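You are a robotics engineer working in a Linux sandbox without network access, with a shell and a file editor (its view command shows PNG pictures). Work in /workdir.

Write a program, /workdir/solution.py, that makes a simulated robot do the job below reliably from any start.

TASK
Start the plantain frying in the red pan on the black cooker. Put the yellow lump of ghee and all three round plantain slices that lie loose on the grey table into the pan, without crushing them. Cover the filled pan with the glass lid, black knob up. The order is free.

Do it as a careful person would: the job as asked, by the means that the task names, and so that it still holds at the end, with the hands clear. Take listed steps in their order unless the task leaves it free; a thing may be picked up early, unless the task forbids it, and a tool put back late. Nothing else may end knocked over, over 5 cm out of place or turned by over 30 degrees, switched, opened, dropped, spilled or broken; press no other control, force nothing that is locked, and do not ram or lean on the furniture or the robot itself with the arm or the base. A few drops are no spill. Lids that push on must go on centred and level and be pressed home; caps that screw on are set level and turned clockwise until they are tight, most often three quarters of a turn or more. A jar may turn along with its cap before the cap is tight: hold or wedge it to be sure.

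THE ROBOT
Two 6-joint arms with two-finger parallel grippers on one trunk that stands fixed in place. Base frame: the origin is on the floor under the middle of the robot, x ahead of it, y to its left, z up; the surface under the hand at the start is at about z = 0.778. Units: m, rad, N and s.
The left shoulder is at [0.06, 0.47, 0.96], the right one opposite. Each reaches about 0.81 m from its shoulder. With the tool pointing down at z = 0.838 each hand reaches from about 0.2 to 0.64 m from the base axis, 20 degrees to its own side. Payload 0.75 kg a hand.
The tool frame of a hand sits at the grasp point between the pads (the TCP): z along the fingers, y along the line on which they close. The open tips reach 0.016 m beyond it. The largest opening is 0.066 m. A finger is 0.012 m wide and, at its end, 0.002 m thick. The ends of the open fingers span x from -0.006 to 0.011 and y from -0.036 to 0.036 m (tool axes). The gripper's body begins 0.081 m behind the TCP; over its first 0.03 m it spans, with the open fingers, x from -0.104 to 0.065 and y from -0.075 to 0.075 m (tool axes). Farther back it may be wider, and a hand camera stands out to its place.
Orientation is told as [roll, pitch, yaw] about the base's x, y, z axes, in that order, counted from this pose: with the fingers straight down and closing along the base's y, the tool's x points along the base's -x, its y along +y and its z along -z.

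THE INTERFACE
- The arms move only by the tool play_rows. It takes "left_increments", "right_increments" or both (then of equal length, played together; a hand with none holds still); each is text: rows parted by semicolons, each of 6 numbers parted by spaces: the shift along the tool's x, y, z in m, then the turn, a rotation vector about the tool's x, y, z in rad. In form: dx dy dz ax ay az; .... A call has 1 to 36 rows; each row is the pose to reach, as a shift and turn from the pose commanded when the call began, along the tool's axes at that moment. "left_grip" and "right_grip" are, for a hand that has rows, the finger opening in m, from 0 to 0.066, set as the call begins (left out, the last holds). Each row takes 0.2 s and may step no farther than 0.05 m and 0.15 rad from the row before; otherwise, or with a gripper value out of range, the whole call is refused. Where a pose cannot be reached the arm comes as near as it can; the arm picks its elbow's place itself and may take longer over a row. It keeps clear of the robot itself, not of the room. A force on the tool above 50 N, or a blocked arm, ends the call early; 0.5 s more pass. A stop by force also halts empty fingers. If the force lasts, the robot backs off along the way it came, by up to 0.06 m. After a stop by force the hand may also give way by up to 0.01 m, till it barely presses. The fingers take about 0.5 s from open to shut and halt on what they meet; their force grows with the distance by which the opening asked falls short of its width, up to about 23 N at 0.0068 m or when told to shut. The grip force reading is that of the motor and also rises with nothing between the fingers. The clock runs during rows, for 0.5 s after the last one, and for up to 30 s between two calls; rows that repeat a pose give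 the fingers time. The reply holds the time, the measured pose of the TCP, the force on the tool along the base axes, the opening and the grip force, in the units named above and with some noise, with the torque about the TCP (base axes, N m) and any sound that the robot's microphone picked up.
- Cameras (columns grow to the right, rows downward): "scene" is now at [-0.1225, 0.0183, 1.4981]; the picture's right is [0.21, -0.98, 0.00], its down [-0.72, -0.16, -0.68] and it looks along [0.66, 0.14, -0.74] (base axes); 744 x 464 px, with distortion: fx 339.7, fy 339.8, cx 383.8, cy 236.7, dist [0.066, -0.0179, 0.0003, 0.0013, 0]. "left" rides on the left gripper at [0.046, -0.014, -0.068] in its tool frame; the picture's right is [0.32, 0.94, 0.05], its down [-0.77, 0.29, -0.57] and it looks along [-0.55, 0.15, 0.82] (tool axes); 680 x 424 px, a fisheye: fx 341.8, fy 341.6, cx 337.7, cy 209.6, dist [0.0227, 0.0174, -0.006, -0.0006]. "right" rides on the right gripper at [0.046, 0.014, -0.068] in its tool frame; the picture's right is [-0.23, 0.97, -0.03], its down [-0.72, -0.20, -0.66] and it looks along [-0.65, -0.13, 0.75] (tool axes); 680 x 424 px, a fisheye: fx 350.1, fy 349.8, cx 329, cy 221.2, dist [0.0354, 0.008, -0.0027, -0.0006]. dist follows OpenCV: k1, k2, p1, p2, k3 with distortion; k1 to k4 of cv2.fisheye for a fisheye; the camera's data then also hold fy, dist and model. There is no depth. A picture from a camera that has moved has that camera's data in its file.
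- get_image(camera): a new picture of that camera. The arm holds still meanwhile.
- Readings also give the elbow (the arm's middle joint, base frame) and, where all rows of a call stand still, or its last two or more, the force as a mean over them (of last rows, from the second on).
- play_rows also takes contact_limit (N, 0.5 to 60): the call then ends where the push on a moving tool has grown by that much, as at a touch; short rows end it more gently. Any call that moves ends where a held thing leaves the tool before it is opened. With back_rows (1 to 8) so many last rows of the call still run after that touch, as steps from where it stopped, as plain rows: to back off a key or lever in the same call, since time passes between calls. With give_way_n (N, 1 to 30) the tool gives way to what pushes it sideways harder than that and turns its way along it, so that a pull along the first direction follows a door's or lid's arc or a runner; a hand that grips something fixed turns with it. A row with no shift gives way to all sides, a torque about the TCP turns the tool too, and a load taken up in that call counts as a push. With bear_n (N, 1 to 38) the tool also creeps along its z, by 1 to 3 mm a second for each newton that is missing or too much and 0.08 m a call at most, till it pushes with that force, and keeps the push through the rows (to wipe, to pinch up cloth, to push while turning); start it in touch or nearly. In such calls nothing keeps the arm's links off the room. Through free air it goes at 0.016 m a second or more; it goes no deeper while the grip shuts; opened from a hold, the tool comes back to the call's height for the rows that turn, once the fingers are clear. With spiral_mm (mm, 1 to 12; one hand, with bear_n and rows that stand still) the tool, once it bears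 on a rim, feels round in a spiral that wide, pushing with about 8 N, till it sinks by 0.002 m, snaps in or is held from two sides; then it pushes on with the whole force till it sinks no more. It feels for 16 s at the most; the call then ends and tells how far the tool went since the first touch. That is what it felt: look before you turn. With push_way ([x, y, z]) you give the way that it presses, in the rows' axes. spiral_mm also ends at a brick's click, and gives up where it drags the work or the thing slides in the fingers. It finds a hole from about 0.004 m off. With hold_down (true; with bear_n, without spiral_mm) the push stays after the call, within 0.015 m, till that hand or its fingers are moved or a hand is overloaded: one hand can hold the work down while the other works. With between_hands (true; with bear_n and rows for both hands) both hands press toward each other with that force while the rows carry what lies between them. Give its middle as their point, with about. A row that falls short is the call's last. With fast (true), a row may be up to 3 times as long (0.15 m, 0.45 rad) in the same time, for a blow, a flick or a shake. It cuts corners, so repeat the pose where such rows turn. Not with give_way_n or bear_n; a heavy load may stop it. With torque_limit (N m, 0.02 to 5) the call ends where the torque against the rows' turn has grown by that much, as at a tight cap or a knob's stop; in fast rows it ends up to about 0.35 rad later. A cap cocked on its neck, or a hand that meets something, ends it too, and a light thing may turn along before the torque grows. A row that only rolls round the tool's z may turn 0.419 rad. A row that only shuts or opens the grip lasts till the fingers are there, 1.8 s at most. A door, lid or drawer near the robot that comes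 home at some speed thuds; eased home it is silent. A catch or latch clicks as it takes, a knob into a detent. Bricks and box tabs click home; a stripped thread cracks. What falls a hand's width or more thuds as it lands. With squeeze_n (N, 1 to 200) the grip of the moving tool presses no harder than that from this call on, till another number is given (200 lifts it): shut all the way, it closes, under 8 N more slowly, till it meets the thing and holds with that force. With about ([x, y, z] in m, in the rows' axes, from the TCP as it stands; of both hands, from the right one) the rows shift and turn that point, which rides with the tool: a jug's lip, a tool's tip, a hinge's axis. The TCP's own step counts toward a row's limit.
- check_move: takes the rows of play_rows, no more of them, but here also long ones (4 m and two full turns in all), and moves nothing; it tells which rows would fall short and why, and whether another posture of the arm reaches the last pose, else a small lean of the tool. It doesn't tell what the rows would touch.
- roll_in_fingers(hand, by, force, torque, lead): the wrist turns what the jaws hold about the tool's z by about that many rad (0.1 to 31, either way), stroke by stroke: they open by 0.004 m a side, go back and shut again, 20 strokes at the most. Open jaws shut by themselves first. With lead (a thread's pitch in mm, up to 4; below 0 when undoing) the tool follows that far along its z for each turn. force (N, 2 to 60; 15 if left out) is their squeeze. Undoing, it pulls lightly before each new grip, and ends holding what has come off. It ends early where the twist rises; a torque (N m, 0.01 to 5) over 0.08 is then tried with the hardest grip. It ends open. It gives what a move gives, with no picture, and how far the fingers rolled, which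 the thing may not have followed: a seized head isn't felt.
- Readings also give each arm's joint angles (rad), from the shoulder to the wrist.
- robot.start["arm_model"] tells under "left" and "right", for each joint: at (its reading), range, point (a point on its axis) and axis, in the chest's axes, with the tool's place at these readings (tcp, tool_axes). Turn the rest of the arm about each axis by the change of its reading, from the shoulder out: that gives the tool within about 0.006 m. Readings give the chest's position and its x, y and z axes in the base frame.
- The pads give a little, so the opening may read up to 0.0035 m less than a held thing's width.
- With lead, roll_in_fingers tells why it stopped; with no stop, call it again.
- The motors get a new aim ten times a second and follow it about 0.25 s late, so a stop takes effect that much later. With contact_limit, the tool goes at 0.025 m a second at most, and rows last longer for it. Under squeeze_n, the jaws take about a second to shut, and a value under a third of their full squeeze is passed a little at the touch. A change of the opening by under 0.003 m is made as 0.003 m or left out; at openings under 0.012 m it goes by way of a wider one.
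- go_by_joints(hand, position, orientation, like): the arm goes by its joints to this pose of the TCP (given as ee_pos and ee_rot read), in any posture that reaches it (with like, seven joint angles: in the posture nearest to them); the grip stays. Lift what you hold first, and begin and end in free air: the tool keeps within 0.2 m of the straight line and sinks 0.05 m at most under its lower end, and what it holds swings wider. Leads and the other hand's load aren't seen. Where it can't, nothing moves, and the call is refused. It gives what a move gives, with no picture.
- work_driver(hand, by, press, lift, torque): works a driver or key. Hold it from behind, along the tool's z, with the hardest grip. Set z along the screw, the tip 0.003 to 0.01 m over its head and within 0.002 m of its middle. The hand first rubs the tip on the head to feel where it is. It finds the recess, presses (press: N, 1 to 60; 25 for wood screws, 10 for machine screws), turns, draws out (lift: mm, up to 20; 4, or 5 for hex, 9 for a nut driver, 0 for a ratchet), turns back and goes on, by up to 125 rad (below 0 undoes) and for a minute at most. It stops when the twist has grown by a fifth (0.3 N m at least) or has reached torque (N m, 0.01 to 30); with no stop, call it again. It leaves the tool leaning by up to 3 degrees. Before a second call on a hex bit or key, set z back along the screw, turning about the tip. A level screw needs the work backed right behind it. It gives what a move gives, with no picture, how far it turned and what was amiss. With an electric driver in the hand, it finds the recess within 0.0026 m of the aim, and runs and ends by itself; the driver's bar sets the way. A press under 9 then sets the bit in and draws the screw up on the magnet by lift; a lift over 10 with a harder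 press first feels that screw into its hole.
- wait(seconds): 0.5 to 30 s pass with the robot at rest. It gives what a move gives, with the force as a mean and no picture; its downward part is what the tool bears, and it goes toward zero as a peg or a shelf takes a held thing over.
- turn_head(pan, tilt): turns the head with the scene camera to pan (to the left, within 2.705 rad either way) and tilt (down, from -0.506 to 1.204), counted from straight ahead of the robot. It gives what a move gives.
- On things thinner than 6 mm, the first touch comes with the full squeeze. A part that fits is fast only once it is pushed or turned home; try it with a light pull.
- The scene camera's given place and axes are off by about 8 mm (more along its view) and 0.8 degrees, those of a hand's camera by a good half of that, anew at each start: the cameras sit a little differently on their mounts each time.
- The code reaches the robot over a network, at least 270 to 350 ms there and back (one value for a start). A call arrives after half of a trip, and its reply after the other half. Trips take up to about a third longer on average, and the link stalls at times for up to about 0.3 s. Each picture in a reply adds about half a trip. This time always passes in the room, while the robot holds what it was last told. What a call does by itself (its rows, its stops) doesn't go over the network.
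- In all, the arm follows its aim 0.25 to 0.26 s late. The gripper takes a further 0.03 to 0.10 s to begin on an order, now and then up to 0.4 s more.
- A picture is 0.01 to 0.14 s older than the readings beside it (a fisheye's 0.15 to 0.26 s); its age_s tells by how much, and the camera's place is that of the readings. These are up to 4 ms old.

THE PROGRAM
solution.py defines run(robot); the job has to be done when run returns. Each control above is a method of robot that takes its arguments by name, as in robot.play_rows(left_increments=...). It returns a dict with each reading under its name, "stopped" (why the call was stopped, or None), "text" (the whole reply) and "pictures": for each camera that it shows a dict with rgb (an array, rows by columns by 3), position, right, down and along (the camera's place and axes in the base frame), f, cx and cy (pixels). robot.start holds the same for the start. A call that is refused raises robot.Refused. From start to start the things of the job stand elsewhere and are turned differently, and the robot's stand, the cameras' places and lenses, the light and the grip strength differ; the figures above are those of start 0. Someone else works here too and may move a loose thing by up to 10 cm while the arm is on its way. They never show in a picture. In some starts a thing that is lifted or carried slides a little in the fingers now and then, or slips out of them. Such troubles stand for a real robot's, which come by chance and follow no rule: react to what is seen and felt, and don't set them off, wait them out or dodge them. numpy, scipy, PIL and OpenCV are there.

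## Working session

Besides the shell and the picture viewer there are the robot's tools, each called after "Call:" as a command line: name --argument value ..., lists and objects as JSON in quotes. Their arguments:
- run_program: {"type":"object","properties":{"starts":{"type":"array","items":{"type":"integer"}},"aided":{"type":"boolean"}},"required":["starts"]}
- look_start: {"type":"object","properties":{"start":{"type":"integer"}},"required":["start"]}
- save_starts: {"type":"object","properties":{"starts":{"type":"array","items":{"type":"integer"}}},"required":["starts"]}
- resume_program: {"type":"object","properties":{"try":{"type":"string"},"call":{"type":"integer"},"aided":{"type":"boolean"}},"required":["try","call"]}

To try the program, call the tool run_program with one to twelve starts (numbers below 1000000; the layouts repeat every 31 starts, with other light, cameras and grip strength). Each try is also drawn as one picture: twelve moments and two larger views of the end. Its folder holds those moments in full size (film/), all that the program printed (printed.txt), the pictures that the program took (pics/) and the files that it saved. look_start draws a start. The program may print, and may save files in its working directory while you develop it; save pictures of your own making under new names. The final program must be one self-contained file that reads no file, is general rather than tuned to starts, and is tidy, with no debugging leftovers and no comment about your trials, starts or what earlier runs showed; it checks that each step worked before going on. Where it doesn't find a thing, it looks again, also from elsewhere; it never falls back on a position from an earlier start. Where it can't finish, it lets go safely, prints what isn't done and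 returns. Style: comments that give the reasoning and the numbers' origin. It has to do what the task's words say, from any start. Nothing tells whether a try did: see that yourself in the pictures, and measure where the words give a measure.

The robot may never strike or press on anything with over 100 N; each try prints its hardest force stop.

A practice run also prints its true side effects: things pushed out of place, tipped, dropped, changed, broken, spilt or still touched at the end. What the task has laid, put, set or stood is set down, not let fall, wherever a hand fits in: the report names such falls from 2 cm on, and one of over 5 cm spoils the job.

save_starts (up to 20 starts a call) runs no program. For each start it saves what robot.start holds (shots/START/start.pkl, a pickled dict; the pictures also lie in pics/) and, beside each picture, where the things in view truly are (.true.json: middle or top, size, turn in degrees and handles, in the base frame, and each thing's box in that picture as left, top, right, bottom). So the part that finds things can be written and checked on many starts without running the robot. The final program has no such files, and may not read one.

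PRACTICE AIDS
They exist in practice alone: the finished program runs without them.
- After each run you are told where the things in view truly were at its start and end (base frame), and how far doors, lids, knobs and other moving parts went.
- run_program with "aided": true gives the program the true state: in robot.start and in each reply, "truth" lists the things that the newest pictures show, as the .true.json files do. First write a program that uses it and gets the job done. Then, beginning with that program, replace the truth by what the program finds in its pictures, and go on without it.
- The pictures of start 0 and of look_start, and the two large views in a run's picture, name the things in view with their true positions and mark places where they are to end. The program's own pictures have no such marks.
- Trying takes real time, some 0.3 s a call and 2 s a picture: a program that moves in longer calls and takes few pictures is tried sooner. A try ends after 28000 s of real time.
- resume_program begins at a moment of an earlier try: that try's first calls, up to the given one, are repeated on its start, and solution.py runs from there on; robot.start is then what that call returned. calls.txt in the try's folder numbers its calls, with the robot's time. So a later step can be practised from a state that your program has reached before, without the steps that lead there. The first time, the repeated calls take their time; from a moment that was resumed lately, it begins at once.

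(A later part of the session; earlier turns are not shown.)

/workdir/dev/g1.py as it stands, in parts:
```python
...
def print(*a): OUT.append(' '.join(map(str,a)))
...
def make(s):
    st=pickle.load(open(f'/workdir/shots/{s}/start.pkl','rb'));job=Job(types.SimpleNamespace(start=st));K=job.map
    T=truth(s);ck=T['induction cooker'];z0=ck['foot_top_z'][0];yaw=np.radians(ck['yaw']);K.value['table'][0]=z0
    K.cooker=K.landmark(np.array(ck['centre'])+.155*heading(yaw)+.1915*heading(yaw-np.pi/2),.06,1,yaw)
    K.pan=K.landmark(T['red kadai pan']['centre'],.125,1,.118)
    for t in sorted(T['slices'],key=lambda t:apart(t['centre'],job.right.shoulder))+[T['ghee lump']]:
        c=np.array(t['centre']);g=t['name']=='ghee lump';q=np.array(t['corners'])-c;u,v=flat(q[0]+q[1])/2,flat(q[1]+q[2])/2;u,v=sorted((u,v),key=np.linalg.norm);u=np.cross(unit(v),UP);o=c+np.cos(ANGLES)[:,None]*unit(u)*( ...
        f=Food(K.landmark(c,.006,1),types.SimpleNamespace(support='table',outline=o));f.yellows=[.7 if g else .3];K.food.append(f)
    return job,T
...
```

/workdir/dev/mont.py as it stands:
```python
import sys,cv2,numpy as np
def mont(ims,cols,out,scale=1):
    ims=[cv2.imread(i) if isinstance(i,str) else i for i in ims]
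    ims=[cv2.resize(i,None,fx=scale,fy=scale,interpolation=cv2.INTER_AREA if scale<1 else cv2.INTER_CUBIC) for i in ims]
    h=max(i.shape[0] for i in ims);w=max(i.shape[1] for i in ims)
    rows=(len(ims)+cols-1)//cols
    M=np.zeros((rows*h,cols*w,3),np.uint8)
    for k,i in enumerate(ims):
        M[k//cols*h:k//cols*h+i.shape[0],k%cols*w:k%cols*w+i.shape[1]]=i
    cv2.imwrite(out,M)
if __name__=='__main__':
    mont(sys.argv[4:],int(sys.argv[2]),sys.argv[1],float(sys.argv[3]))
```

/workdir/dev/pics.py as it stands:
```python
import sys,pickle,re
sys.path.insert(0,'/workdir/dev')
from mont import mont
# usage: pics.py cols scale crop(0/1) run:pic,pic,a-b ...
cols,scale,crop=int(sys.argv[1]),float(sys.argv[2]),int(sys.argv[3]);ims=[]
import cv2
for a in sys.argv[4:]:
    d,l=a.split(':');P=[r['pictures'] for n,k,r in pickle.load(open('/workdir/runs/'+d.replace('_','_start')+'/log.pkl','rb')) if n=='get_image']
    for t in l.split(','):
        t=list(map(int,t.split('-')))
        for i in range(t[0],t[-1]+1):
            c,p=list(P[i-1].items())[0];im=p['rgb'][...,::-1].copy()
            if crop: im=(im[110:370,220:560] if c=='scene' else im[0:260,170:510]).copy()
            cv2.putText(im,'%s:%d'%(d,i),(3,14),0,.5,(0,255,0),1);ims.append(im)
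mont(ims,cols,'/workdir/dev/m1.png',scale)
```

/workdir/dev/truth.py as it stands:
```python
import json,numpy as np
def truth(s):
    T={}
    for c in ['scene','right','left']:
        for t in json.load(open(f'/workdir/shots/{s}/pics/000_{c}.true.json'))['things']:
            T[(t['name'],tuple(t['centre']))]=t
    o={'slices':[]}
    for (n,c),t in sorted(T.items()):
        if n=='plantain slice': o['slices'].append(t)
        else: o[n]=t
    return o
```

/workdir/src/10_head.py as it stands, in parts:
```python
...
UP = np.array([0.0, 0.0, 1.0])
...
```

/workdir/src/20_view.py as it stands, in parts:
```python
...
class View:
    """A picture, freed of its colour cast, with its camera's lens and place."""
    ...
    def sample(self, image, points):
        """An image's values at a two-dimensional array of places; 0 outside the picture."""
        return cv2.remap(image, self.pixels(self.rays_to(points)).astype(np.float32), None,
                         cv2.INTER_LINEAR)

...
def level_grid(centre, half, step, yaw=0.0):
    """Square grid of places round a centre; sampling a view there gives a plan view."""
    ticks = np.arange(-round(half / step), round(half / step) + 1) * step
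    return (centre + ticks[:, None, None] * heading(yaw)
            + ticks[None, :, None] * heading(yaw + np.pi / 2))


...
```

Call:
run_program --starts '[14,16,28,3,23,21,4,1,6,8]' --aided true

```text
start 14: the program ran to its end; ended at 557 s after 351 calls; force stops 5, the hardest at 50 N; side effects: kadai lid is still touched; picture: runs/015_start14/film.png
truly, at the start (base frame, m): ghee lump middle [0.713, -0.159, 0.789]; red kadai pan middle [0.49, -0.024, 0.886], turned -107.0 degrees; plantain slice middle [0.72, -0.239, 0.785]; plantain slice middle [0.703, -0.311, 0.787]; plantain slice middle [0.773, -0.193, 0.786]; glass pan lid middle [0.488, 0.45, 0.811], turned -54.0 degrees; lock key middle [0.39, -0.182, 0.839], slid to -0.0 (shut 0.0, open 0.001); timer key middle [0.415, -0.18, 0.839], slid to -0.0 (shut 0.0, open 0.001); down key middle [0.437, -0.178, 0.839], slid to -0.0 (shut 0.0, open 0.001); induction cooker middle [0.477, -0.019, 0.81], turned 5.0 degrees
truly, at the end (base frame, m): ghee lump middle [0.713, -0.159, 0.789]; red kadai pan middle [0.482, -0.015, 0.886], turned -107.0 degrees; plantain slice middle [0.783, -0.191, 0.786]; glass pan lid middle [0.479, -0.024, 0.936], turned -148.0 degrees; induction cooker middle [0.477, -0.019, 0.81], turned 5.0 degrees; down key middle [0.437, -0.178, 0.839], slid to -0.0 (shut 0.0, open 0.001); up key middle [0.551, -0.169, 0.839], slid to -0.0 (shut 0.0, open 0.001); timer key middle [0.415, -0.18, 0.839], slid to -0.0 (shut 0.0, open 0.001); menu key middle [0.575, -0.167, 0.839], slid to -0.0 (shut 0.0, open 0.001); lock key middle [0.39, -0.182, 0.839], slid to -0.0 (shut 0.0, open 0.001)
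truly, parts that move: lock key slides from 0 (shut) to 1 (open) mm: -0 at the start, -0 to -0 on the way, -0 at the end; timer key slides from 0 (shut) to 1 (open) mm: -0 at the start, -0 to -0 on the way, -0 at the end; down key slides from 0 (shut) to 1 (open) mm: -0 at the start, -0 to -0 on the way, -0 at the end; socket switch turns from -8 (shut) to 8 (open) degrees: 8 at the start, 8 to 8 on the way, 8 at the end; up key slides from 0 (shut) to 1 (open) mm: -0 at the start, -0 to -0 on the way, -0 at the end; menu key slides from 0 (shut) to 1 (open) mm: -0 at the start, -0 to -0 on the way, -0 at the end; power key slides from 0 (shut) to 1 (open) mm: -0 at the start, -0 to -0 on the way, -0 at the end; kitchen scale tare button slides from 0 (shut) to 2 (open) mm: -0 at the start, -0 to -0 on the way, -0 at the end
Looking again: [ 0.72 -0.21  0.83] is out of the right arm's reach.
Looking again: [ 0.72 -0.21  0.84] is out of the right arm's reach.
Looking again: [ 0.72 -0.22  0.84] is out of the right arm's reach.
Looking again: [ 0.72 -0.21  0.84] is out of the right arm's reach.
Looking again: [ 0.72 -0.22  0.85] is out of the right arm's reach.
Looking again: [ 0.72 -0.21  0.85] is out of the right arm's reach.
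Looking again: [ 0.72 -0.22  0.85] is out of the right arm's reach.
Looking again: [ 0.72 -0.22  0.85] is out of the right arm's reach.
Looking again: [ 0.72 -0.22  0.86] is out of the right arm's reach.
Looking again: [ 0.72 -0.22  0.86] is out of the right arm's reach.
Looking again: the left arm halted: stopped in row 1 (left hand): the force on the tool passed its limit at 50 N (the readings are from after the stop); the commanded pose is now the measured one.
Looking again: the left arm halted: stopped in row 5 (left hand): the force on the tool passed its limit at 50 N (the readings are from after the stop); the commanded pose is now the measured one.
Looking again: the left arm halted: stopped in row 5 (left hand): the force on the tool passed its limit at 50 N (the readings are from after the stop); the commanded pose is now the measured one.
Looking again: the left arm halted: stopped in row 5 (left hand): the force on the tool passed its limit at 50 N (the readings are from after the stop); the commanded pose is now the measured one.
Looking again: the left arm halted: stopped in row 5 (left hand): the force on the tool passed its limit at 50 N (the readings are from after the stop); the commanded pose is now the measured one.
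Missing 2

start 16: the program ran to its end; ended at 516 s after 311 calls; force stops 0; side effects: none; picture: runs/015_start16/film.png
truly, at the start (base frame, m): ghee lump middle [0.656, -0.071, 0.782]; red kadai pan middle [0.427, 0.022, 0.879], turned -144.0 degrees; plantain slice middle [0.665, -0.15, 0.778]; plantain slice middle [0.649, -0.223, 0.78]; plantain slice middle [0.717, -0.103, 0.778]; glass pan lid middle [0.435, 0.533, 0.804], turned 174.0 degrees; lock key middle [0.334, -0.099, 0.832], slid to -0.0 (shut 0.0, open 0.001); timer key middle [0.358, -0.097, 0.832], slid to -0.0 (shut 0.0, open 0.001); down key middle [0.381, -0.094, 0.832], slid to -0.0 (shut 0.0, open 0.001); induction cooker middle [0.419, 0.066, 0.803], turned 6.0 degrees
truly, at the end (base frame, m): ghee lump middle [0.656, -0.071, 0.782]; red kadai pan middle [0.427, 0.022, 0.879], turned -144.0 degrees; plantain slice middle [0.717, -0.103, 0.778]; glass pan lid middle [0.426, 0.02, 0.925], turned 75.0 degrees; induction cooker cord middle [0.435, 0.524, 0.798]
truly, parts that move: lock key slides from 0 (shut) to 1 (open) mm: -0 at the start, -0 to -0 on the way, -0 at the end; timer key slides from 0 (shut) to 1 (open) mm: -0 at the start, -0 to -0 on the way, -0 at the end; down key slides from 0 (shut) to 1 (open) mm: -0 at the start, -0 to -0 on the way, -0 at the end; up key slides from 0 (shut) to 1 (open) mm: -0 at the start, -0 to -0 on the way, -0 at the end; menu key slides from 0 (shut) to 1 (open) mm: -0 at the start, -0 to -0 on the way, -0 at the end; power key slides from 0 (shut) to 1 (open) mm: -0 at the start, -0 to -0 on the way, -0 at the end; kitchen scale tare button slides from 0 (shut) to 2 (open) mm: -0 at the start, -0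 to -0 on the way, -0 at the end; socket switch turns from -8 (shut) to 8 (open) degrees: 8 at the start, 8 to 8 on the way, 8 at the end
Looking again: [ 0.68 -0.13  0.82] is out of the right arm's reach.
Looking again: [ 0.68 -0.13  0.82] is out of the right arm's reach.
Looking again: [ 0.68 -0.13  0.82] is out of the right arm's reach.
Looking again: [ 0.68 -0.13  0.82] is out of the right arm's reach.
Looking again: [ 0.68 -0.13  0.82] is out of the right arm's reach.
Looking again: [ 0.68 -0.13  0.82] is out of the right arm's reach.
Looking again: [ 0.68 -0.13  0.83] is out of the right arm's reach.
Looking again: [ 0.68 -0.13  0.83] is out of the right arm's reach.
Looking again: [ 0.68 -0.13  0.83] is out of the right arm's reach.
Looking again: [ 0.68 -0.13  0.83] is out of the right arm's reach.
Looking again: the left arm halted: stopped in row 7 (left hand): the held thing left the tool; the commanded pose is now the measured one.
Missing 2

start 28: the program ran to its end; ended at 408 s after 254 calls; force stops 0; side effects: none; picture: runs/015_start28/film.png
truly, at the start (base frame, m): ghee lump middle [0.677, -0.171, 0.794]; red kadai pan middle [0.468, 0.015, 0.891], turned 115.0 degrees; plantain slice middle [0.684, -0.251, 0.791]; plantain slice middle [0.668, -0.323, 0.792]; plantain slice middle [0.737, -0.205, 0.791]; glass pan lid middle [0.368, 0.433, 0.816], turned 68.0 degrees; lock key middle [0.354, -0.194, 0.845], slid to -0.0 (shut 0.0, open 0.001); timer key middle [0.379, -0.192, 0.845], slid to -0.0 (shut 0.0, open 0.001); down key middle [0.402, -0.19, 0.845], slid to -0.0 (shut 0.0, open 0.001); induction cooker middle [0.442, -0.031, 0.816], turned 5.0 degrees
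truly, at the end (base frame, m): red kadai pan middle [0.468, 0.015, 0.891], turned 115.0 degrees; plantain slice middle [0.466, 0.059, 0.855]; plantain slice middle [0.508, 0.013, 0.856]; plantain slice middle [0.467, -0.032, 0.855]; glass pan lid middle [0.368, 0.433, 0.816], turned 68.0 degrees; induction cooker cord middle [0.4, 0.426, 0.81]; socket switch middle [0.354, 0.78, 0.976], turned to 8.0 degrees (shut -8.0, open 8.0); induction cooker plug middle [0.427, 0.785, 0.976], turned 5.0 degrees; lock key middle [0.354, -0.194, 0.845], slid to -0.0 (shut 0.0, open 0.001)
truly, parts that move: lock key slides from 0 (shut) to 1 (open) mm: -0 at the start, -0 to -0 on the way, -0 at the end; timer key slides from 0 (shut) to 1 (open) mm: -0 at the start, -0 to -0 on the way, -0 at the end; down key slides from 0 (shut) to 1 (open) mm: -0 at the start, -0 to -0 on the way, -0 at the end; socket switch turns from -8 (shut) to 8 (open) degrees: 8 at the start, 8 to 8 on the way, 8 at the end; up key slides from 0 (shut) to 1 (open) mm: -0 at the start, -0 to -0 on the way, -0 at the end; menu key slides from 0 (shut) to 1 (open) mm: -0 at the start, -0 to -0 on the way, -0 at the end; power key slides from 0 (shut) to 1 (open) mm: -0 at the start, -0 to -0 on the way, -0 at the end
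Looking again: the right arm halted: stopped in row 1 (right hand): the held thing left the tool; the commanded pose is now the measured one.
Looking again: the lid is no longer where it was.
Looking again: the lid is no longer where it was.
Looking again: the lid is no longer where it was.
Looking again: the lid is no longer where it was.
Looking again: the lid is no longer where it was.
Missing 0

start 3: the program ran to its end; ended at 460 s after 298 calls; force stops 0; side effects: none; picture: runs/015_start3/film.png
truly, at the start (base frame, m): ghee lump middle [0.671, -0.109, 0.784]; red kadai pan middle [0.456, 0.024, 0.881], turned -179.0 degrees; plantain slice middle [0.662, -0.189, 0.78]; plantain slice middle [0.632, -0.257, 0.782]; plantain slice middle [0.723, -0.154, 0.781]; glass pan lid middle [0.51, 0.547, 0.806], turned 55.0 degrees; lock key middle [0.35, -0.069, 0.835], slid to -0.0 (shut 0.0, open 0.001); timer key middle [0.374, -0.072, 0.835], slid to -0.0 (shut 0.0, open 0.001); down key middle [0.397, -0.075, 0.835], slid to -0.0 (shut 0.0, open 0.001); induction cooker middle [0.467, 0.074, 0.805], turned -6.0 degrees
truly, at the end (base frame, m): ghee lump middle [0.671, -0.109, 0.784]; red kadai pan middle [0.456, 0.023, 0.881], turned -180.0 degrees; plantain slice middle [0.662, -0.189, 0.78]; plantain slice middle [0.723, -0.154, 0.781]; glass pan lid middle [0.455, 0.024, 0.928], turned -39.0 degrees
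truly, parts that move: lock key slides from 0 (shut) to 1 (open) mm: -0 at the start, -0 to -0 on the way, -0 at the end; timer key slides from 0 (shut) to 1 (open) mm: -0 at the start, -0 to -0 on the way, -0 at the end; down key slides from 0 (shut) to 1 (open) mm: -0 at the start, -0 to -0 on the way, -0 at the end; up key slides from 0 (shut) to 1 (open) mm: -0 at the start, -0 to -0 on the way, -0 at the end; menu key slides from 0 (shut) to 1 (open) mm: -0 at the start, -0 to -0 on the way, -0 at the end; power key slides from 0 (shut) to 1 (open) mm: -0 at the start, -0 to -0 on the way, -0 at the end; kitchen scale tare button slides from 0 (shut) to 2 (open) mm: -0 at the start, -0 to -0 on the way, -0 at the end; socket switch turns from -8 (shut) to 8 (open) degrees: 8 at the start, 8 to 8 on the way, 8 at the end
Looking again: [ 0.63 -0.2   0.82] is out of the right arm's reach.
Looking again: [ 0.63 -0.2   0.82] is out of the right arm's reach.
Looking again: [ 0.63 -0.2   0.82] is out of the right arm's reach.
Looking again: [ 0.63 -0.2   0.82] is out of the right arm's reach.
Looking again: [ 0.63 -0.2   0.82] is out of the right arm's reach.
Looking again: [ 0.63 -0.2   0.82] is out of the right arm's reach.
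Looking again: [ 0.63 -0.2   0.82] is out of the right arm's reach.
Looking again: [ 0.63 -0.2   0.82] is out of the right arm's reach.
Looking again: [ 0.63 -0.2   0.82] is out of the right arm's reach.
Looking again: [ 0.63 -0.2   0.82] is out of the right arm's reach.
Missing 3

start 23: the program ran to its end; ended at 315 s after 202 calls; force stops 0; side effects: none; picture: runs/015_start23/film.png
truly, at the start (base frame, m): ghee lump middle [0.672, -0.189, 0.787]; red kadai pan middle [0.418, -0.021, 0.884], turned -67.0 degrees; plantain slice middle [0.679, -0.269, 0.784]; plantain slice middle [0.662, -0.341, 0.785]; plantain slice middle [0.732, -0.223, 0.784]; glass pan lid middle [0.382, 0.361, 0.809], turned 35.0 degrees; lock key middle [0.349, -0.211, 0.838], slid to -0.0 (shut 0.0, open 0.001); timer key middle [0.374, -0.209, 0.838], slid to -0.0 (shut 0.0, open 0.001); down key middle [0.397, -0.207, 0.838], slid to -0.0 (shut 0.0, open 0.001); induction cooker middle [0.437, -0.048, 0.809], turned 5.0 degrees
truly, at the end (base frame, m): red kadai pan middle [0.418, -0.021, 0.884], turned -67.0 degrees; glass pan lid middle [0.42, -0.021, 0.931], turned 52.0 degrees; induction cooker plug middle [0.426, 0.767, 0.969], turned 5.0 degrees; induction cooker cord middle [0.428, 0.419, 0.8]; lock key middle [0.349, -0.211, 0.838], slid to -0.0 (shut 0.0, open 0.001); timer key middle [0.374, -0.209, 0.838], slid to -0.0 (shut 0.0, open 0.001); down key middle [0.397, -0.207, 0.838], slid to -0.0 (shut 0.0, open 0.001)
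truly, parts that move: lock key slides from 0 (shut) to 1 (open) mm: -0 at the start, -0 to -0 on the way, -0 at the end; timer key slides from 0 (shut) to 1 (open) mm: -0 at the start, -0 to -0 on the way, -0 at the end; down key slides from 0 (shut) to 1 (open) mm: -0 at the start, -0 to -0 on the way, -0 at the end; socket switch turns from -8 (shut) to 8 (open) degrees: 8 at the start, 8 to 8 on the way, 8 at the end; up key slides from 0 (shut) to 1 (open) mm: -0 at the start, -0 to -0 on the way, -0 at the end; menu key slides from 0 (shut) to 1 (open) mm: -0 at the start, -0 to -0 on the way, -0 at the end; power key slides from 0 (shut) to 1 (open) mm: -0 at the start, -0 to -0 on the way, -0 at the end; kitchen scale tare button slides from 0 (shut) to 2 (open) mm: -0 at the start, -0 to -0 on the way, -0 at the end
Missing 0

start 21: the program ran to its end; ended at 412 s after 285 calls; force stops 0; side effects: none; picture: runs/015_start21/film.png
truly, at the start (base frame, m): ghee lump middle [0.688, -0.156, 0.791]; red kadai pan middle [0.507, 0.004, 0.888], turned 167.0 degrees; plantain slice middle [0.68, -0.235, 0.787]; plantain slice middle [0.65, -0.303, 0.789]; plantain slice middle [0.741, -0.2, 0.787]; glass pan lid middle [0.527, 0.448, 0.813], turned 163.0 degrees; lock key middle [0.366, -0.118, 0.841], slid to -0.0 (shut 0.0, open 0.001); timer key middle [0.391, -0.12, 0.841], slid to -0.0 (shut 0.0, open 0.001); down key middle [0.414, -0.123, 0.841], slid to -0.0 (shut 0.0, open 0.001); induction cooker middle [0.483, 0.026, 0.812], turned -6.0 degrees
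truly, at the end (base frame, m): red kadai pan middle [0.515, 0.003, 0.888], turned 167.0 degrees; glass pan lid middle [0.516, 0.004, 0.934], turned 66.0 degrees
truly, parts that move: lock key slides from 0 (shut) to 1 (open) mm: -0 at the start, -0 to -0 on the way, -0 at the end; timer key slides from 0 (shut) to 1 (open) mm: -0 at the start, -0 to -0 on the way, -0 at the end; down key slides from 0 (shut) to 1 (open) mm: -0 at the start, -0 to -0 on the way, -0 at the end; up key slides from 0 (shut) to 1 (open) mm: -0 at the start, -0 to -0 on the way, -0 at the end; menu key slides from 0 (shut) to 1 (open) mm: -0 at the start, -0 to -0 on the way, -0 at the end; power key slides from 0 (shut) to 1 (open) mm: -0 at the start, -0 to -0 on the way, -0 at the end; socket switch turns from -8 (shut) to 8 (open) degrees: 8 at the start, 8 to 8 on the way, 8 at the end
Looking again: the right arm halted: stopped in row 6 (right hand): the held thing left the tool; the commanded pose is now the measured one.
Looking again: the lid is no longer where it was.
Missing 0

start 4: the program ran to its end; ended at 315 s after 194 calls; force stops 5, the hardest at 50 N; side effects: cooker cord was pushed out of place; kadai lid is still touched; cooker cord is still touched; picture: runs/015_start4/film.png
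truly, at the start (base frame, m): ghee lump middle [0.648, -0.18, 0.785]; red kadai pan middle [0.404, 0.034, 0.882], turned 96.0 degrees; plantain slice middle [0.651, -0.26, 0.781]; plantain slice middle [0.63, -0.331, 0.783]; plantain slice middle [0.706, -0.217, 0.781]; glass pan lid middle [0.427, 0.484, 0.806], turned 172.0 degrees; lock key middle [0.324, -0.184, 0.835], slid to -0.0 (shut 0.0, open 0.001); timer key middle [0.349, -0.184, 0.835], slid to -0.0 (shut 0.0, open 0.001); down key middle [0.372, -0.183, 0.835], slid to -0.0 (shut 0.0, open 0.001); induction cooker middle [0.421, -0.026, 0.806], turned 1.0 degrees; menu key middle [0.51, -0.18, 0.835], slid to -0.0 (shut 0.0, open 0.001)
truly, at the end (base frame, m): red kadai pan middle [0.404, 0.034, 0.882], turned 96.0 degrees; plantain slice middle [0.402, 0.076, 0.845]; plantain slice middle [0.438, 0.009, 0.847]; plantain slice middle [0.375, -0.012, 0.845]; glass pan lid middle [0.46, 0.263, 0.995], turned 130.0 degrees; induction cooker cord middle [0.413, 0.371, 0.944]; induction cooker middle [0.421, -0.026, 0.806], turned 1.0 degrees
truly, parts that move: lock key slides from 0 (shut) to 1 (open) mm: -0 at the start, -0 to -0 on the way, -0 at the end; timer key slides from 0 (shut) to 1 (open) mm: -0 at the start, -0 to -0 on the way, -0 at the end; down key slides from 0 (shut) to 1 (open) mm: -0 at the start, -0 to -0 on the way, -0 at the end; menu key slides from 0 (shut) to 1 (open) mm: -0 at the start, -0 to -0 on the way, -0 at the end; socket switch turns from -8 (shut) to 8 (open) degrees: 8 at the start, 8 to 8 on the way, 8 at the end; up key slides from 0 (shut) to 1 (open) mm: -0 at the start, -0 to -0 on the way, -0 at the end; power key slides from 0 (shut) to 1 (open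) mm: -0 at the start, -0 to -0 on the way, -0 at the end; kitchen scale tare button slides from 0 (shut) to 2 (open) mm: -0 at the start, -0 to -0 on the way, -0 at the end
Looking again: the left arm halted: stopped in row 15 (left hand): the force on the tool passed its limit at 50 N (the readings are from after the stop); the commanded pose is now the measured one.
Looking again: the left arm halted: stopped in row 6 (left hand): the force on the tool passed its limit at 50 N (the readings are from after the stop); the commanded pose is now the measured one.
Looking again: the left arm halted: stopped in row 6 (left hand): the force on the tool passed its limit at 50 N (the readings are from after the stop); the commanded pose is now the measured one.
Looking again: the left arm halted: stopped in row 6 (left hand): the force on the tool passed its limit at 50 N (the readings are from after the stop); the commanded pose is now the measured one.
Looking again: the left arm halted: stopped in row 6 (left hand): the force on the tool passed its limit at 50 N (the readings are from after the stop); the commanded pose is now the measured one.
Missing 0

start 1: the program ran to its end; ended at 372 s after 256 calls; force stops 0; side effects: none; picture: runs/015_start1/film.png
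truly, at the start (base frame, m): ghee lump middle [0.637, -0.2, 0.797]; red kadai pan middle [0.383, -0.04, 0.894], turned 4.0 degrees; plantain slice middle [0.638, -0.279, 0.794]; plantain slice middle [0.616, -0.351, 0.795]; plantain slice middle [0.694, -0.237, 0.794]; glass pan lid middle [0.497, 0.324, 0.819], turned 77.0 degrees; lock key middle [0.313, -0.199, 0.848], slid to -0.0 (shut 0.0, open 0.001); timer key middle [0.338, -0.198, 0.848], slid to -0.0 (shut 0.0, open 0.001); down key middle [0.361, -0.198, 0.848], slid to -0.0 (shut 0.0, open 0.001); up key middle [0.475, -0.197, 0.848], slid to -0.0 (shut 0.0, open 0.001); menu key middle [0.499, -0.197, 0.848], slid to -0.0 (shut 0.0, open 0.001); induction cooker middle [0.412, -0.042, 0.819], turned 1.0 degrees; power key middle [0.525, -0.197, 0.848], slid to -0.0 (shut 0.0, open 0.001)
truly, at the end (base frame, m): red kadai pan middle [0.385, -0.042, 0.894], turned 3.0 degrees; glass pan lid middle [0.384, -0.043, 0.941], turned 84.0 degrees; induction cooker cord middle [0.337, 0.42, 0.816]; socket switch middle [0.384, 0.773, 0.979], turned to 8.0 degrees (shut -8.0, open 8.0); induction cooker plug middle [0.458, 0.772, 0.979], turned 1.0 degrees; lock key middle [0.313, -0.199, 0.848], slid to -0.0 (shut 0.0, open 0.001); timer key middle [0.338, -0.198, 0.848], slid to -0.0 (shut 0.0, open 0.001); down key middle [0.361, -0.198, 0.848], slid to -0.0 (shut 0.0, open 0.001)
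truly, parts that move: lock key slides from 0 (shut) to 1 (open) mm: -0 at the start, -0 to -0 on the way, -0 at the end; timer key slides from 0 (shut) to 1 (open) mm: -0 at the start, -0 to -0 on the way, -0 at the end; down key slides from 0 (shut) to 1 (open) mm: -0 at the start, -0 to -0 on the way, -0 at the end; up key slides from 0 (shut) to 1 (open) mm: -0 at the start, -0 to -0 on the way, -0 at the end; menu key slides from 0 (shut) to 1 (open) mm: -0 at the start, -0 to -0 on the way, -0 at the end; power key slides from 0 (shut) to 1 (open) mm: -0 at the start, -0 to -0 on the way, -0 at the end; socket switch turns from -8 (shut) to 8 (open) degrees: 8 at the start, 8 to 8 on the way, 8 at the end; dial turns from 0 (shut) to 355 (open) degrees: 0 at the start, 0 to 0 on the way, 0 at the end
Looking again: the right arm halted: stopped in row 1 (right hand): the held thing left the tool; the commanded pose is now the measured one.
Missing 0

start 6: the program ran to its end; ended at 394 s after 260 calls; force stops 0; side effects: none; picture: runs/015_start6/film.png
truly, at the start (base frame, m): ghee lump middle [0.684, -0.192, 0.786]; red kadai pan middle [0.468, -0.017, 0.883], turned 30.0 degrees; plantain slice middle [0.68, -0.272, 0.782]; plantain slice middle [0.654, -0.341, 0.784]; plantain slice middle [0.739, -0.234, 0.782]; glass pan lid middle [0.571, 0.426, 0.808], turned 30.0 degrees; lock key middle [0.361, -0.169, 0.836], slid to -0.0 (shut 0.0, open 0.001); timer key middle [0.386, -0.171, 0.836], slid to -0.0 (shut 0.0, open 0.001); down key middle [0.409, -0.172, 0.836], slid to -0.0 (shut 0.0, open 0.001); induction cooker middle [0.471, -0.02, 0.807], turned -3.0 degrees
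truly, at the end (base frame, m): red kadai pan middle [0.47, -0.019, 0.883], turned 30.0 degrees; glass pan lid middle [0.472, -0.019, 0.929], turned -67.0 degrees
truly, parts that move: lock key slides from 0 (shut) to 1 (open) mm: -0 at the start, -0 to -0 on the way, -0 at the end; timer key slides from 0 (shut) to 1 (open) mm: -0 at the start, -0 to -0 on the way, -0 at the end; down key slides from 0 (shut) to 1 (open) mm: -0 at the start, -0 to -0 on the way, -0 at the end; up key slides from 0 (shut) to 1 (open) mm: -0 at the start, -0 to -0 on the way, -0 at the end; menu key slides from 0 (shut) to 1 (open) mm: -0 at the start, -0 to -0 on the way, -0 at the end; power key slides from 0 (shut) to 1 (open) mm: -0 at the start, -0 to -0 on the way, -0 at the end; socket switch turns from -8 (shut) to 8 (open) degrees: 8 at the start, 8 to 8 on the way, 8 at the end; kitchen scale tare button slides from 0 (shut) to 2 (open) mm: -0 at the start, -0 to -0 on the way, -0 at the end
Looking again: a piece of food has slipped away.
Missing 0

start 8: the program ran to its end; ended at 344 s after 229 calls; force stops 0; side effects: none; picture: runs/015_start8/film.png
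truly, at the start (base frame, m): ghee lump middle [0.672, -0.143, 0.785]; red kadai pan middle [0.427, 0.002, 0.882], turned -101.0 degrees; plantain slice middle [0.663, -0.222, 0.781]; plantain slice middle [0.633, -0.29, 0.783]; plantain slice middle [0.725, -0.187, 0.782]; glass pan lid middle [0.479, 0.532, 0.807], turned -161.0 degrees; lock key middle [0.351, -0.102, 0.836], slid to -0.0 (shut 0.0, open 0.001); timer key middle [0.376, -0.105, 0.836], slid to -0.0 (shut 0.0, open 0.001); down key middle [0.398, -0.107, 0.836], slid to -0.0 (shut 0.0, open 0.001); up key middle [0.512, -0.12, 0.836], slid to -0.0 (shut 0.0, open 0.001); menu key middle [0.536, -0.123, 0.836], slid to -0.0 (shut 0.0, open 0.001); induction cooker middle [0.469, 0.041, 0.806], turned -7.0 degrees; power key middle [0.561, -0.126, 0.836], slid to -0.0 (shut 0.0, open 0.001)
truly, at the end (base frame, m): red kadai pan middle [0.427, 0.002, 0.882], turned -101.0 degrees; glass pan lid middle [0.426, 0.003, 0.929], turned 98.0 degrees
truly, parts that move: lock key slides from 0 (shut) to 1 (open) mm: -0 at the start, -0 to -0 on the way, -0 at the end; timer key slides from 0 (shut) to 1 (open) mm: -0 at the start, -0 to -0 on the way, -0 at the end; down key slides from 0 (shut) to 1 (open) mm: -0 at the start, -0 to -0 on the way, -0 at the end; up key slides from 0 (shut) to 1 (open) mm: -0 at the start, -0 to -0 on the way, -0 at the end; menu key slides from 0 (shut) to 1 (open) mm: -0 at the start, -0 to -0 on the way, -0 at the end; power key slides from 0 (shut) to 1 (open) mm: -0 at the start, -0 to -0 on the way, -0 at the end; socket switch turns from -8 (shut) to 8 (open) degrees: 8 at the start, 8 to 8 on the way, 8 at the end
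Missing 0
```

View /workdir/runs/015_start4/film.png

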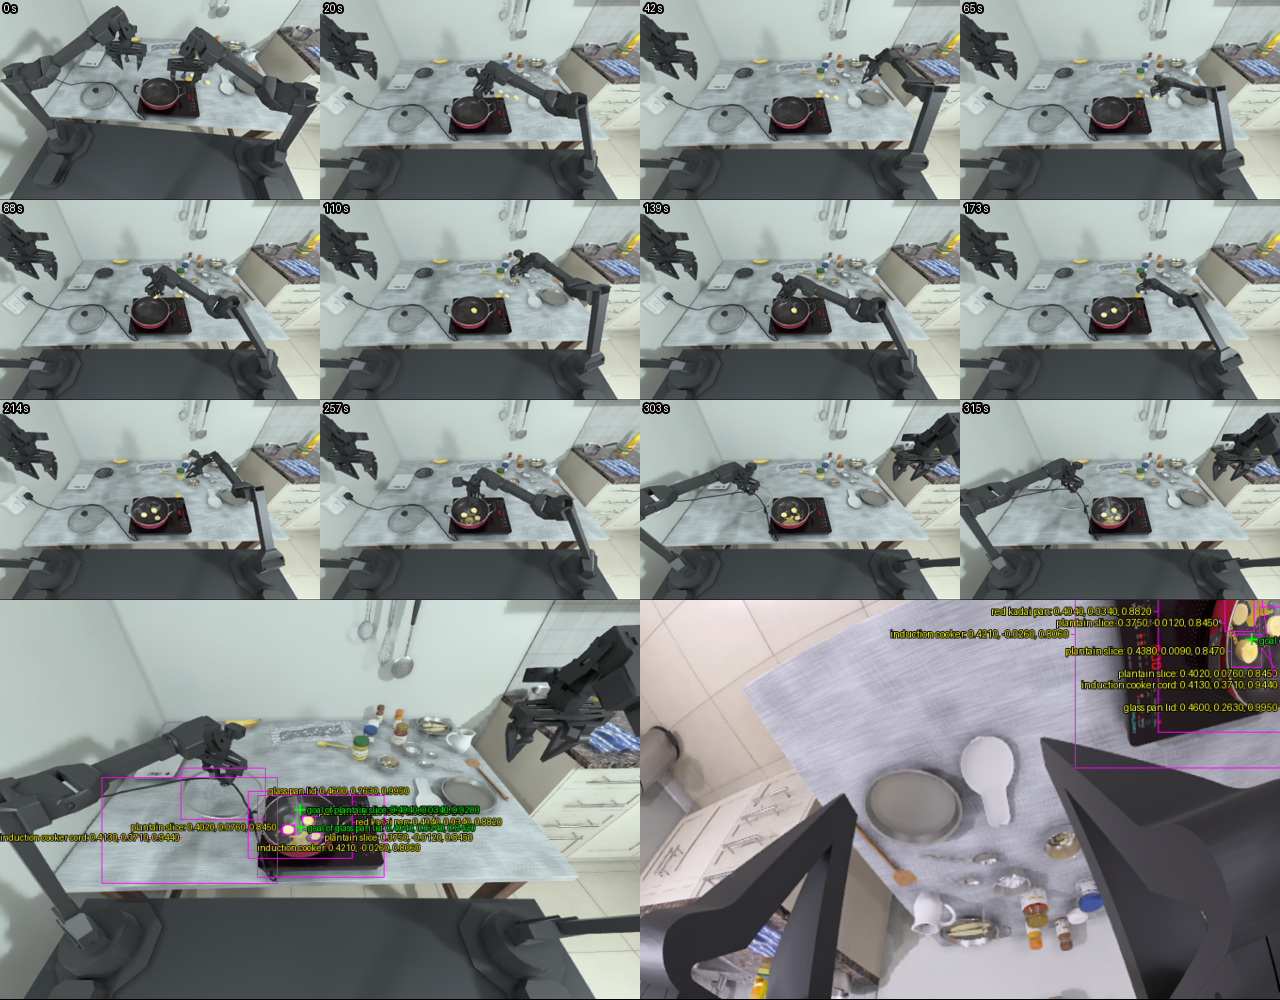

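```bash
cd /workdir && for s in 4 14 16; do echo == $s; grep 'gripped knob' -A28 runs/015_start$s/trace.txt | cut -c1-150 | sed 's/  */ /g' | head -34; done; grep 'knobs\|pic.*left' runs/015_start28/trace.txt | head -12;  grep 'knobs\|pic.*left' runs/015_start21/trace.txt | head -12
```

```text
== 4
 gripped knob [-0.0007 0.0003 -0.0013] 0.0378 b 1.3
 [pic 44 call 182 left]
 . 295.6 l 7 cmd [0.4525 0.4902 0.9207] err [ -9.9 0.4 -26.5] [-0.2 4.2 -0.1] b -6.4 w 0.0378 33.3 q [0.009, 0.024, 0.0, 2.197, -0.241, 0.534,
 . 298.1 l 8 cmd [0.4423 0.4862 1.0535] err [ -2.6 0.2 -30.5] [ 0.3 4.6 -0.3] b -6.5 w 0.0378 33.3 q [0.007, -0.126, 0.0, 1.876, -0.11, 1.073,
 [pic 45 call 185 scene]
 rim scene 104 [-0. 0. 0.] 0.1171
 . 302.8 l 22 cmd [0.4036 0.04 1.058 ] err [ 34.9 230. -43. ] [ 6.7 0.6 36.7] b -5.1 w 0.0378 33.1 q [0.532, 0.103, 0.0, 1.611, -0.105, 1.225
Looking again: the left arm halted: stopped in row 15 (left hand): the force on the tool passed its limit at 50 N (the readings are from after the sto
 [pic 46 call 187 scene]
 rim scene 104 [0.0001 0. 0. ] 0.1172
 . 305.7 l 12 cmd [0.4036 0.04 1.058 ] err [ 44.6 226.1 -44.1] [10. 0.7 34.6] b -4.4 w 0.0378 32.7 q [0.541, 0.164, 0.0, 1.531, -0.131, 1.286
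Looking again: the left arm halted: stopped in row 6 (left hand): the force on the tool passed its limit at 50 N (the readings are from after the stop
 [pic 47 call 189 scene]
 rim scene 100 [-0. -0. 0.] 0.1171
 . 308.6 l 12 cmd [0.4036 0.04 1.058 ] err [ 50.5 224.2 -44.8] [11.7 1. 33.5] b -3.2 w 0.0378 33.0 q [0.543, 0.201, 0.0, 1.478, -0.143, 1.326
Looking again: the left arm halted: stopped in row 6 (left hand): the force on the tool passed its limit at 50 N (the readings are from after the stop
 [pic 48 call 191 scene]
 rim scene 104 [0.0001 0.0001 0. ] 0.1171
 . 311.6 l 12 cmd [0.4036 0.04 1.058 ] err [ 54.6 223.6 -42. ] [12.6 1.2 32.8] b -2.4 w 0.0378 32.8 q [0.543, 0.222, 0.0, 1.44, -0.148, 1.356,
Looking again: the left arm halted: stopped in row 6 (left hand): the force on the tool passed its limit at 50 N (the readings are from after the stop
 [pic 49 call 193 scene]
 rim scene 98 [-0.0001 -0. 0. ] 0.1170
 . 314.6 l 12 cmd [0.4036 0.04 1.058 ] err [ 58.8 223.2 -44.5] [14.1 1.8 32.6] b -2.0 w 0.0378 32.5 q [0.541, 0.253, 0.0, 1.403, -0.155, 1.389
Looking again: the left arm halted: stopped in row 6 (left hand): the force on the tool passed its limit at 50 N (the readings are from after the stop
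Missing 0
== 14
 gripped knob [ 0.0003 0.0014 -0.0016] 0.0411 b 1.4
 [pic 70 call 289 left]
 . 479.3 l 6 cmd [0.5027 0.4487 0.9331] err [ -5.4 1. -26. ] [ 0.7 3.6 -0.1] b -5.8 w 0.0411 33.0 q [0.328, 0.22, 0.0, 2.025, -1.016, 0.796, 
 . 481.8 l 8 cmd [0.5008 0.4475 1.069 ] err [ 0.2 -1.4 -28.9] [0.8 3.5 0.5] b -5.4 w 0.0411 32.6 q [0.328, 0.068, 0.0, 1.717, -0.717, 1.141, 1.
 [pic 71 call 292 scene]
 rim scene 115 [0. 0.0003 0. ] 0.1161
 . 489.3 l 28 cmd [ 0.4939 -0.0292 1.0652] err [ 2. 0.9 -21.5] [1.9 1.7 0.5] b 0.2 w 0.0408 33.4 q [0.852, 0.771, 0.0, 0.562, 0.002, 1.173, 
 . 490.9 l 4 cmd [ 0.4928 -0.0277 0.9956] err [ 0.4 -0.5 -26.8] [ 2. 1.6 -0.2] b -3.2 w 0.0411 33.0 q [0.853, 0.717, 0.0, 0.911, 0.007, 0.87
 . 491.9 l 1 cmd [ 0.492 -0.027 0.9882] err [ 1. -1.1 -19.6] [ 1.4 0.8 -0.5] b -0.8 w 0.0408 33.2 q [0.853, 0.717, 0.0, 0.913, 0.009, 0.87
 . 493.0 l 1 cmd [ 0.4915 -0.0264 0.981 ] err [ 1. -0.2 -13.5] [ 1.6 -0.1 -1.1] b 1.9 w 0.0411 33.0 q [0.853, 0.717, 0.0, 0.913, 0.005, 0.887
 . 494.0 l 1 cmd [ 0.4912 -0.0273 0.9744] err [ 1.9 -0. -6.6] [ 0.8 -0.4 -0.7] b 3.5 w 0.0408 33.5 q [0.853, 0.717, 0.0, 0.915, 0.003, 0.88, 0.
 lid touch [0.0009 0.0001 0.0114] b 3.5
 . 495.2 l 1 cmd [ 0.4912 -0.0273 0.9744] err [ 1.1 0.2 -6.9] [ 0.6 0.3 -0.1] b 2.5 w 0.0658 0.0 q [0.853, 0.717, 0.0, 0.915, 0.007, 0.883, 0.
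 [pic 72 call 299 scene]
 lid ring [-0.0002 -0.0086 0. ]
 lidtruth [ 0. -0.008 0.05 ] tilt 3 foot 0.056
 . 497.5 l 1 cmd [ 0.4912 -0.0273 0.9744] err [ 1.9 1.9 -7.3] [ 0.9 0.2 -0.3] b 4.4 w 0.0408 33.1 q [0.85, 0.717, 0.0, 0.911, 0.007, 0.89, 0.0
 gripped 0.0408
 [pic 73 call 301 scene]
 lid ring [-0.0028 -0.0089 0. ]
 lidtruth [ 0. -0.008 0.05 ] tilt 3 foot 0.056
 . 499.8 l 4 cmd [ 0.4889 -0.0247 1.0293] err [ 2.2 0.9 -61.8] [ 4.6 3.7 -0. ] b -8.0 w 0.0408 33.3 q [0.852, 0.707, 0.0, 0.927, 0.005, 0.88
 . 500.8 l 1 cmd [ 0.489 -0.0247 1.0264] err [ 1. 0.5 -58.6] [ 4.5 3.6 -0. ] b -7.4 w 0.0408 33.2 q [0.853, 0.707, 0.0, 0.927, 0.005, 0.89
 . 501.9 l 1 cmd [ 0.489 -0.0248 1.0234] err [ 0.9 0.9 -55.6] [ 4.3 3.5 -0. ] b -7.2 w 0.0408 32.8 q [0.853, 0.707, 0.0, 0.927, 0.003, 0.89
 . 502.9 l 1 cmd [ 0.4891 -0.0248 1.0205] err [ 0.8 0.9 -52.6] [ 4. 3.2 -0. ] b -6.3 w 0.0408 33.0 q [0.853, 0.707, 0.0, 0.927, 0.003, 0.89
 . 503.9 l 1 cmd [ 0.4891 -0.0249 1.0175] err [ 0.7 1.2 -49.4] [3.7 3.1 0.1] b -4.9 w 0.0408 33.4 q [0.853, 0.707, 0.0, 0.925, 0.005, 0.895, 
 . 504.9 l 1 cmd [ 0.4892 -0.0249 1.0146] err [ 0.8 1.6 -46.8] [3.6 3. 0.1] b -4.3 w 0.0408 32.6 q [0.853, 0.707, 0.0, 0.925, 0.003, 0.897, 
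 . 506.0 l 1 cmd [ 0.4892 -0.025 1.0116] err [ 0.9 1.3 -43.8] [3.4 2.7 0.2] b -4.4 w 0.0408 32.9 q [0.853, 0.707, 0.0, 0.925, 0.002, 0.894, 
 . 507.0 l 1 cmd [ 0.4893 -0.0251 1.0086] err [ 0.8 1.1 -40.2] [3.1 2.4 0.2] b -4.8 w 0.0408 32.7 q [0.853, 0.707, 0.0, 0.925, 0.002, 0.894, 
== 16
 gripped knob [ 0.0005 -0.0003 0.0003] 0.0384 b 1.8
 [pic 64 call 241 left]
 . 416.5 l 7 cmd [0.4581 0.5447 0.9235] err [ -6.3 -0.7 -17.8] [-0.5 2.7 0.4] b -0.2 w 0.0 19.3 q [-0.044, 0.028, 0.0, 2.199, -0.62, 0.513, 1.
Looking again: the left arm halted: stopped in row 7 (left hand): the held thing left the tool; the commanded pose is now the measured one.
 . 418.0 l 1 cmd [0.4518 0.544 0.9057] err [0.1 0.3 0.1] [0. 0. 0.1] b -0.2 w 0.0659 0.1 q [-0.044, 0.028, 0.0, 2.199, -0.621, 0.513, 1.395] N
 . 420.0 l 6 cmd [0.4539 0.5441 0.9954] err [ 0.5 0.9 -8.6] [0.2 1.1 0. ] b -2.9 w 0.0659 0.1 q [-0.044, -0.176, 0.0, 2.203, -0.632, 0.511, 1.4]
 . 421.5 l 3 cmd [0.4562 0.5446 1.0574] err [ -0.5 -0.5 -11.7] [-0.1 1.4 0.1] b -2.9 w 0.0659 0.1 q [-0.042, -0.236, 0.0, 2.042, -0.452, 0.716
 . 424.9 l 13 cmd [0.3202 0.4372 1.2132] err [-3. 0. 0.2] [ 0.4 -0.3 0.4] b 0.9 w 0.0659 0.0 q [0.113, -0.291, 0.0, 1.351, 0.019, 1.948, 0.1
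 [pic 65 call 248 scene]
 rim scene 120 [0.0001 0. 0. ] 0.1187
 . 430.3 l 14 cmd [0.3986 0.0764 1.0819] err [ 0.9 3.4 -5.6] [0.9 0.7 0.8] b 1.9 w 0.0659 0.0 q [0.838, 0.499, 0.0, 0.806, 0.044, 1.677, -0.021]
 [pic 66 call 250 left]
 rim left 75 [ 0.0004 -0.0016 0. ] 0.1188
 . 435.7 l 17 cmd [0.4298 0.5562 1.0593] err [-1.5 -0.7 -5.7] [-0.3 0.7 0.1] b 1.3 w 0.0659 0.0 q [-0.253, 0.045, 0.0, 1.539, 0.049, 1.534, -0.
 . 436.7 l 1 cmd [0.4296 0.5562 1.0386] err [-0. 0.2 -0.4] [-0.1 0.1 -0.1] b 1.6 w 0.0659 0.1 q [-0.255, 0.047, 0.0, 1.588, 0.049, 1.473, -0.0
 [pic 67 call 253 left]
 knobs left [array([-0.0147, -0.0104, 0. ])]
 knobs scene [array([ 0.0147, 0.0104, -0. ]), array([ 0.407 , -0.6495, -0. ])]
 easiest cost 0.46 room 0.0812
 easiest cost 0.60 room 0.0855
 lid lean 0.45 swing 0.60
 . 440.6 l 8 cmd [0.4416 0.5221 1.0588] err [ 2.2 0.2 -12.2] [-0.2 2.1 -0. ] b -2.6 w 0.0659 0.1 q [0.003, -0.106, 0.0, 1.792, -0.295, 1.164,
 . 442.6 l 6 cmd [0.4379 0.5229 0.9026] err [ 0.8 -0.6 0.1] [-0.4 0.2 0.2] b 2.2 w 0.0659 0.1 q [0.005, 0.037, 0.0, 2.149, -0.449, 0.675, 1.14
 [pic 68 call 256 left]
 knobs left [array([-0.0038, 0.0019, -0.002 ])]
 report lid hover table 9.0 corner [-1.4 0.5 8.9] pan [-0.3 -0.5 9.5] knob [ 0.9 10.4 7.8]
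 . 445.2 l 4 cmd [0.4583 0.5486 0.8706] err [-6.5 -1.5 -4.9] [-0.3 1.2 -0.1] b 2.0 w 0.0659 0.1 q [-0.07, 0.162, 0.0, 2.129, -0.475, 0.569, 1.12
 . 446.5 l 2 cmd [0.4653 0.5505 0.85 ] err [-5.8 -0.7 -3.7] [-0.2 1.1 -0.2] b 2.2 w 0.0659 0.1 q [-0.075, 0.225, 0.0, 2.128, -0.539, 0.499, 1.1
 . 447.5 l 1 cmd [0.4641 0.5499 0.8412] err [-5.2 -0.2 -3.8] [-0.2 1. -0.1] b 1.9 w 0.0659 0.0 q [-0.075, 0.25, 0.0, 2.126, -0.546, 0.494, 1.19
--
 gripped knob [-0.0003 -0.0012 -0. ] 0.0378 b 2.0
 [pic 69 call 263 left]
 . 454.1 l 7 cmd [0.4796 0.5501 0.9263] err [ -7.2 -1. -25.4] [-0.5 3.8 0.1] b -6.1 w 0.0378 23.5 q [-0.072, 0.093, 0.0, 2.126, -0.541, 0.499
 . 456.9 l 8 cmd [0.4766 0.548 1.0584] err [ 0. -0.4 -30.9] [-0.4 4. 0.3] b -6.3 w 0.0378 24.2 q [-0.07, -0.042, 0.0, 1.806, -0.295, 0.974
  [pic 1 call 3 left]
  [pic 46 call 192 left]
  [pic 47 call 195 left]
  knobs left [array([-0.0062,  0.0014,  0.    ])]
  knobs scene [array([ 0.0061, -0.0012, -0.    ]), array([ 0.1007, -0.4122, -0.    ])]
  [pic 48 call 198 left]
  knobs left [array([ 0.0089,  0.0317, -0.0002])]
  [pic 50 call 206 left]
  [pic 51 call 209 left]
  knobs left [array([-0.0022,  0.0021,  0.    ])]
  knobs scene [array([ 0.0029, -0.0015,  0.    ])]
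  [pic 52 call 212 left]
  [pic 1 call 3 left]
  [pic 39 call 170 left]
  [pic 40 call 173 left]
  knobs left [array([ 0.0005, -0.0051,  0.    ])]
  knobs scene [array([-0.0005,  0.005 , -0.    ])]
  [pic 41 call 176 left]
  knobs left [array([ 0.0131,  0.0189, -0.0004])]
  [pic 43 call 184 left]
  [pic 44 call 187 left]
  knobs left [array([ 0.0005, -0.0022,  0.    ])]
  knobs scene [array([-0.0005,  0.0022,  0.    ])]
  [pic 45 call 190 left]
```

```bash
cd /workdir/dev && cat > h2.py <<'EOF'
from g1 import *
from mont import mont
ims=[]
for s in list(range(31))+[31]:
    st=pickle.load(open(f'/workdir/shots/{s}/start.pkl','rb'));T=truth(s)
    if 'glass pan lid' not in T: builtins.print('no lid',s);continue
    v=View('scene',st['pictures']['scene'],st);c=np.array(T['glass pan lid']['centre'])-.02*UP
    im=v.sample(v.rgb,level_grid(c,.21,.002))[::-1,::-1,::-1];im=np.ascontiguousarray((im*170).clip(0,255).astype(np.uint8))
    cv2.putText(im,'%d %.2f %.2f'%(s,c[0],c[1]),(3,14),0,.5,(0,255,0),1);ims.append(im)
mont(ims,8,'/workdir/dev/m2.png',1)
EOF
python h2.py; cd ..; python dev/pics.py 3 0.75 0 015_4:42,43 015_28:47,48 015_21:41 015_14:69
```

```text
(no output)
```

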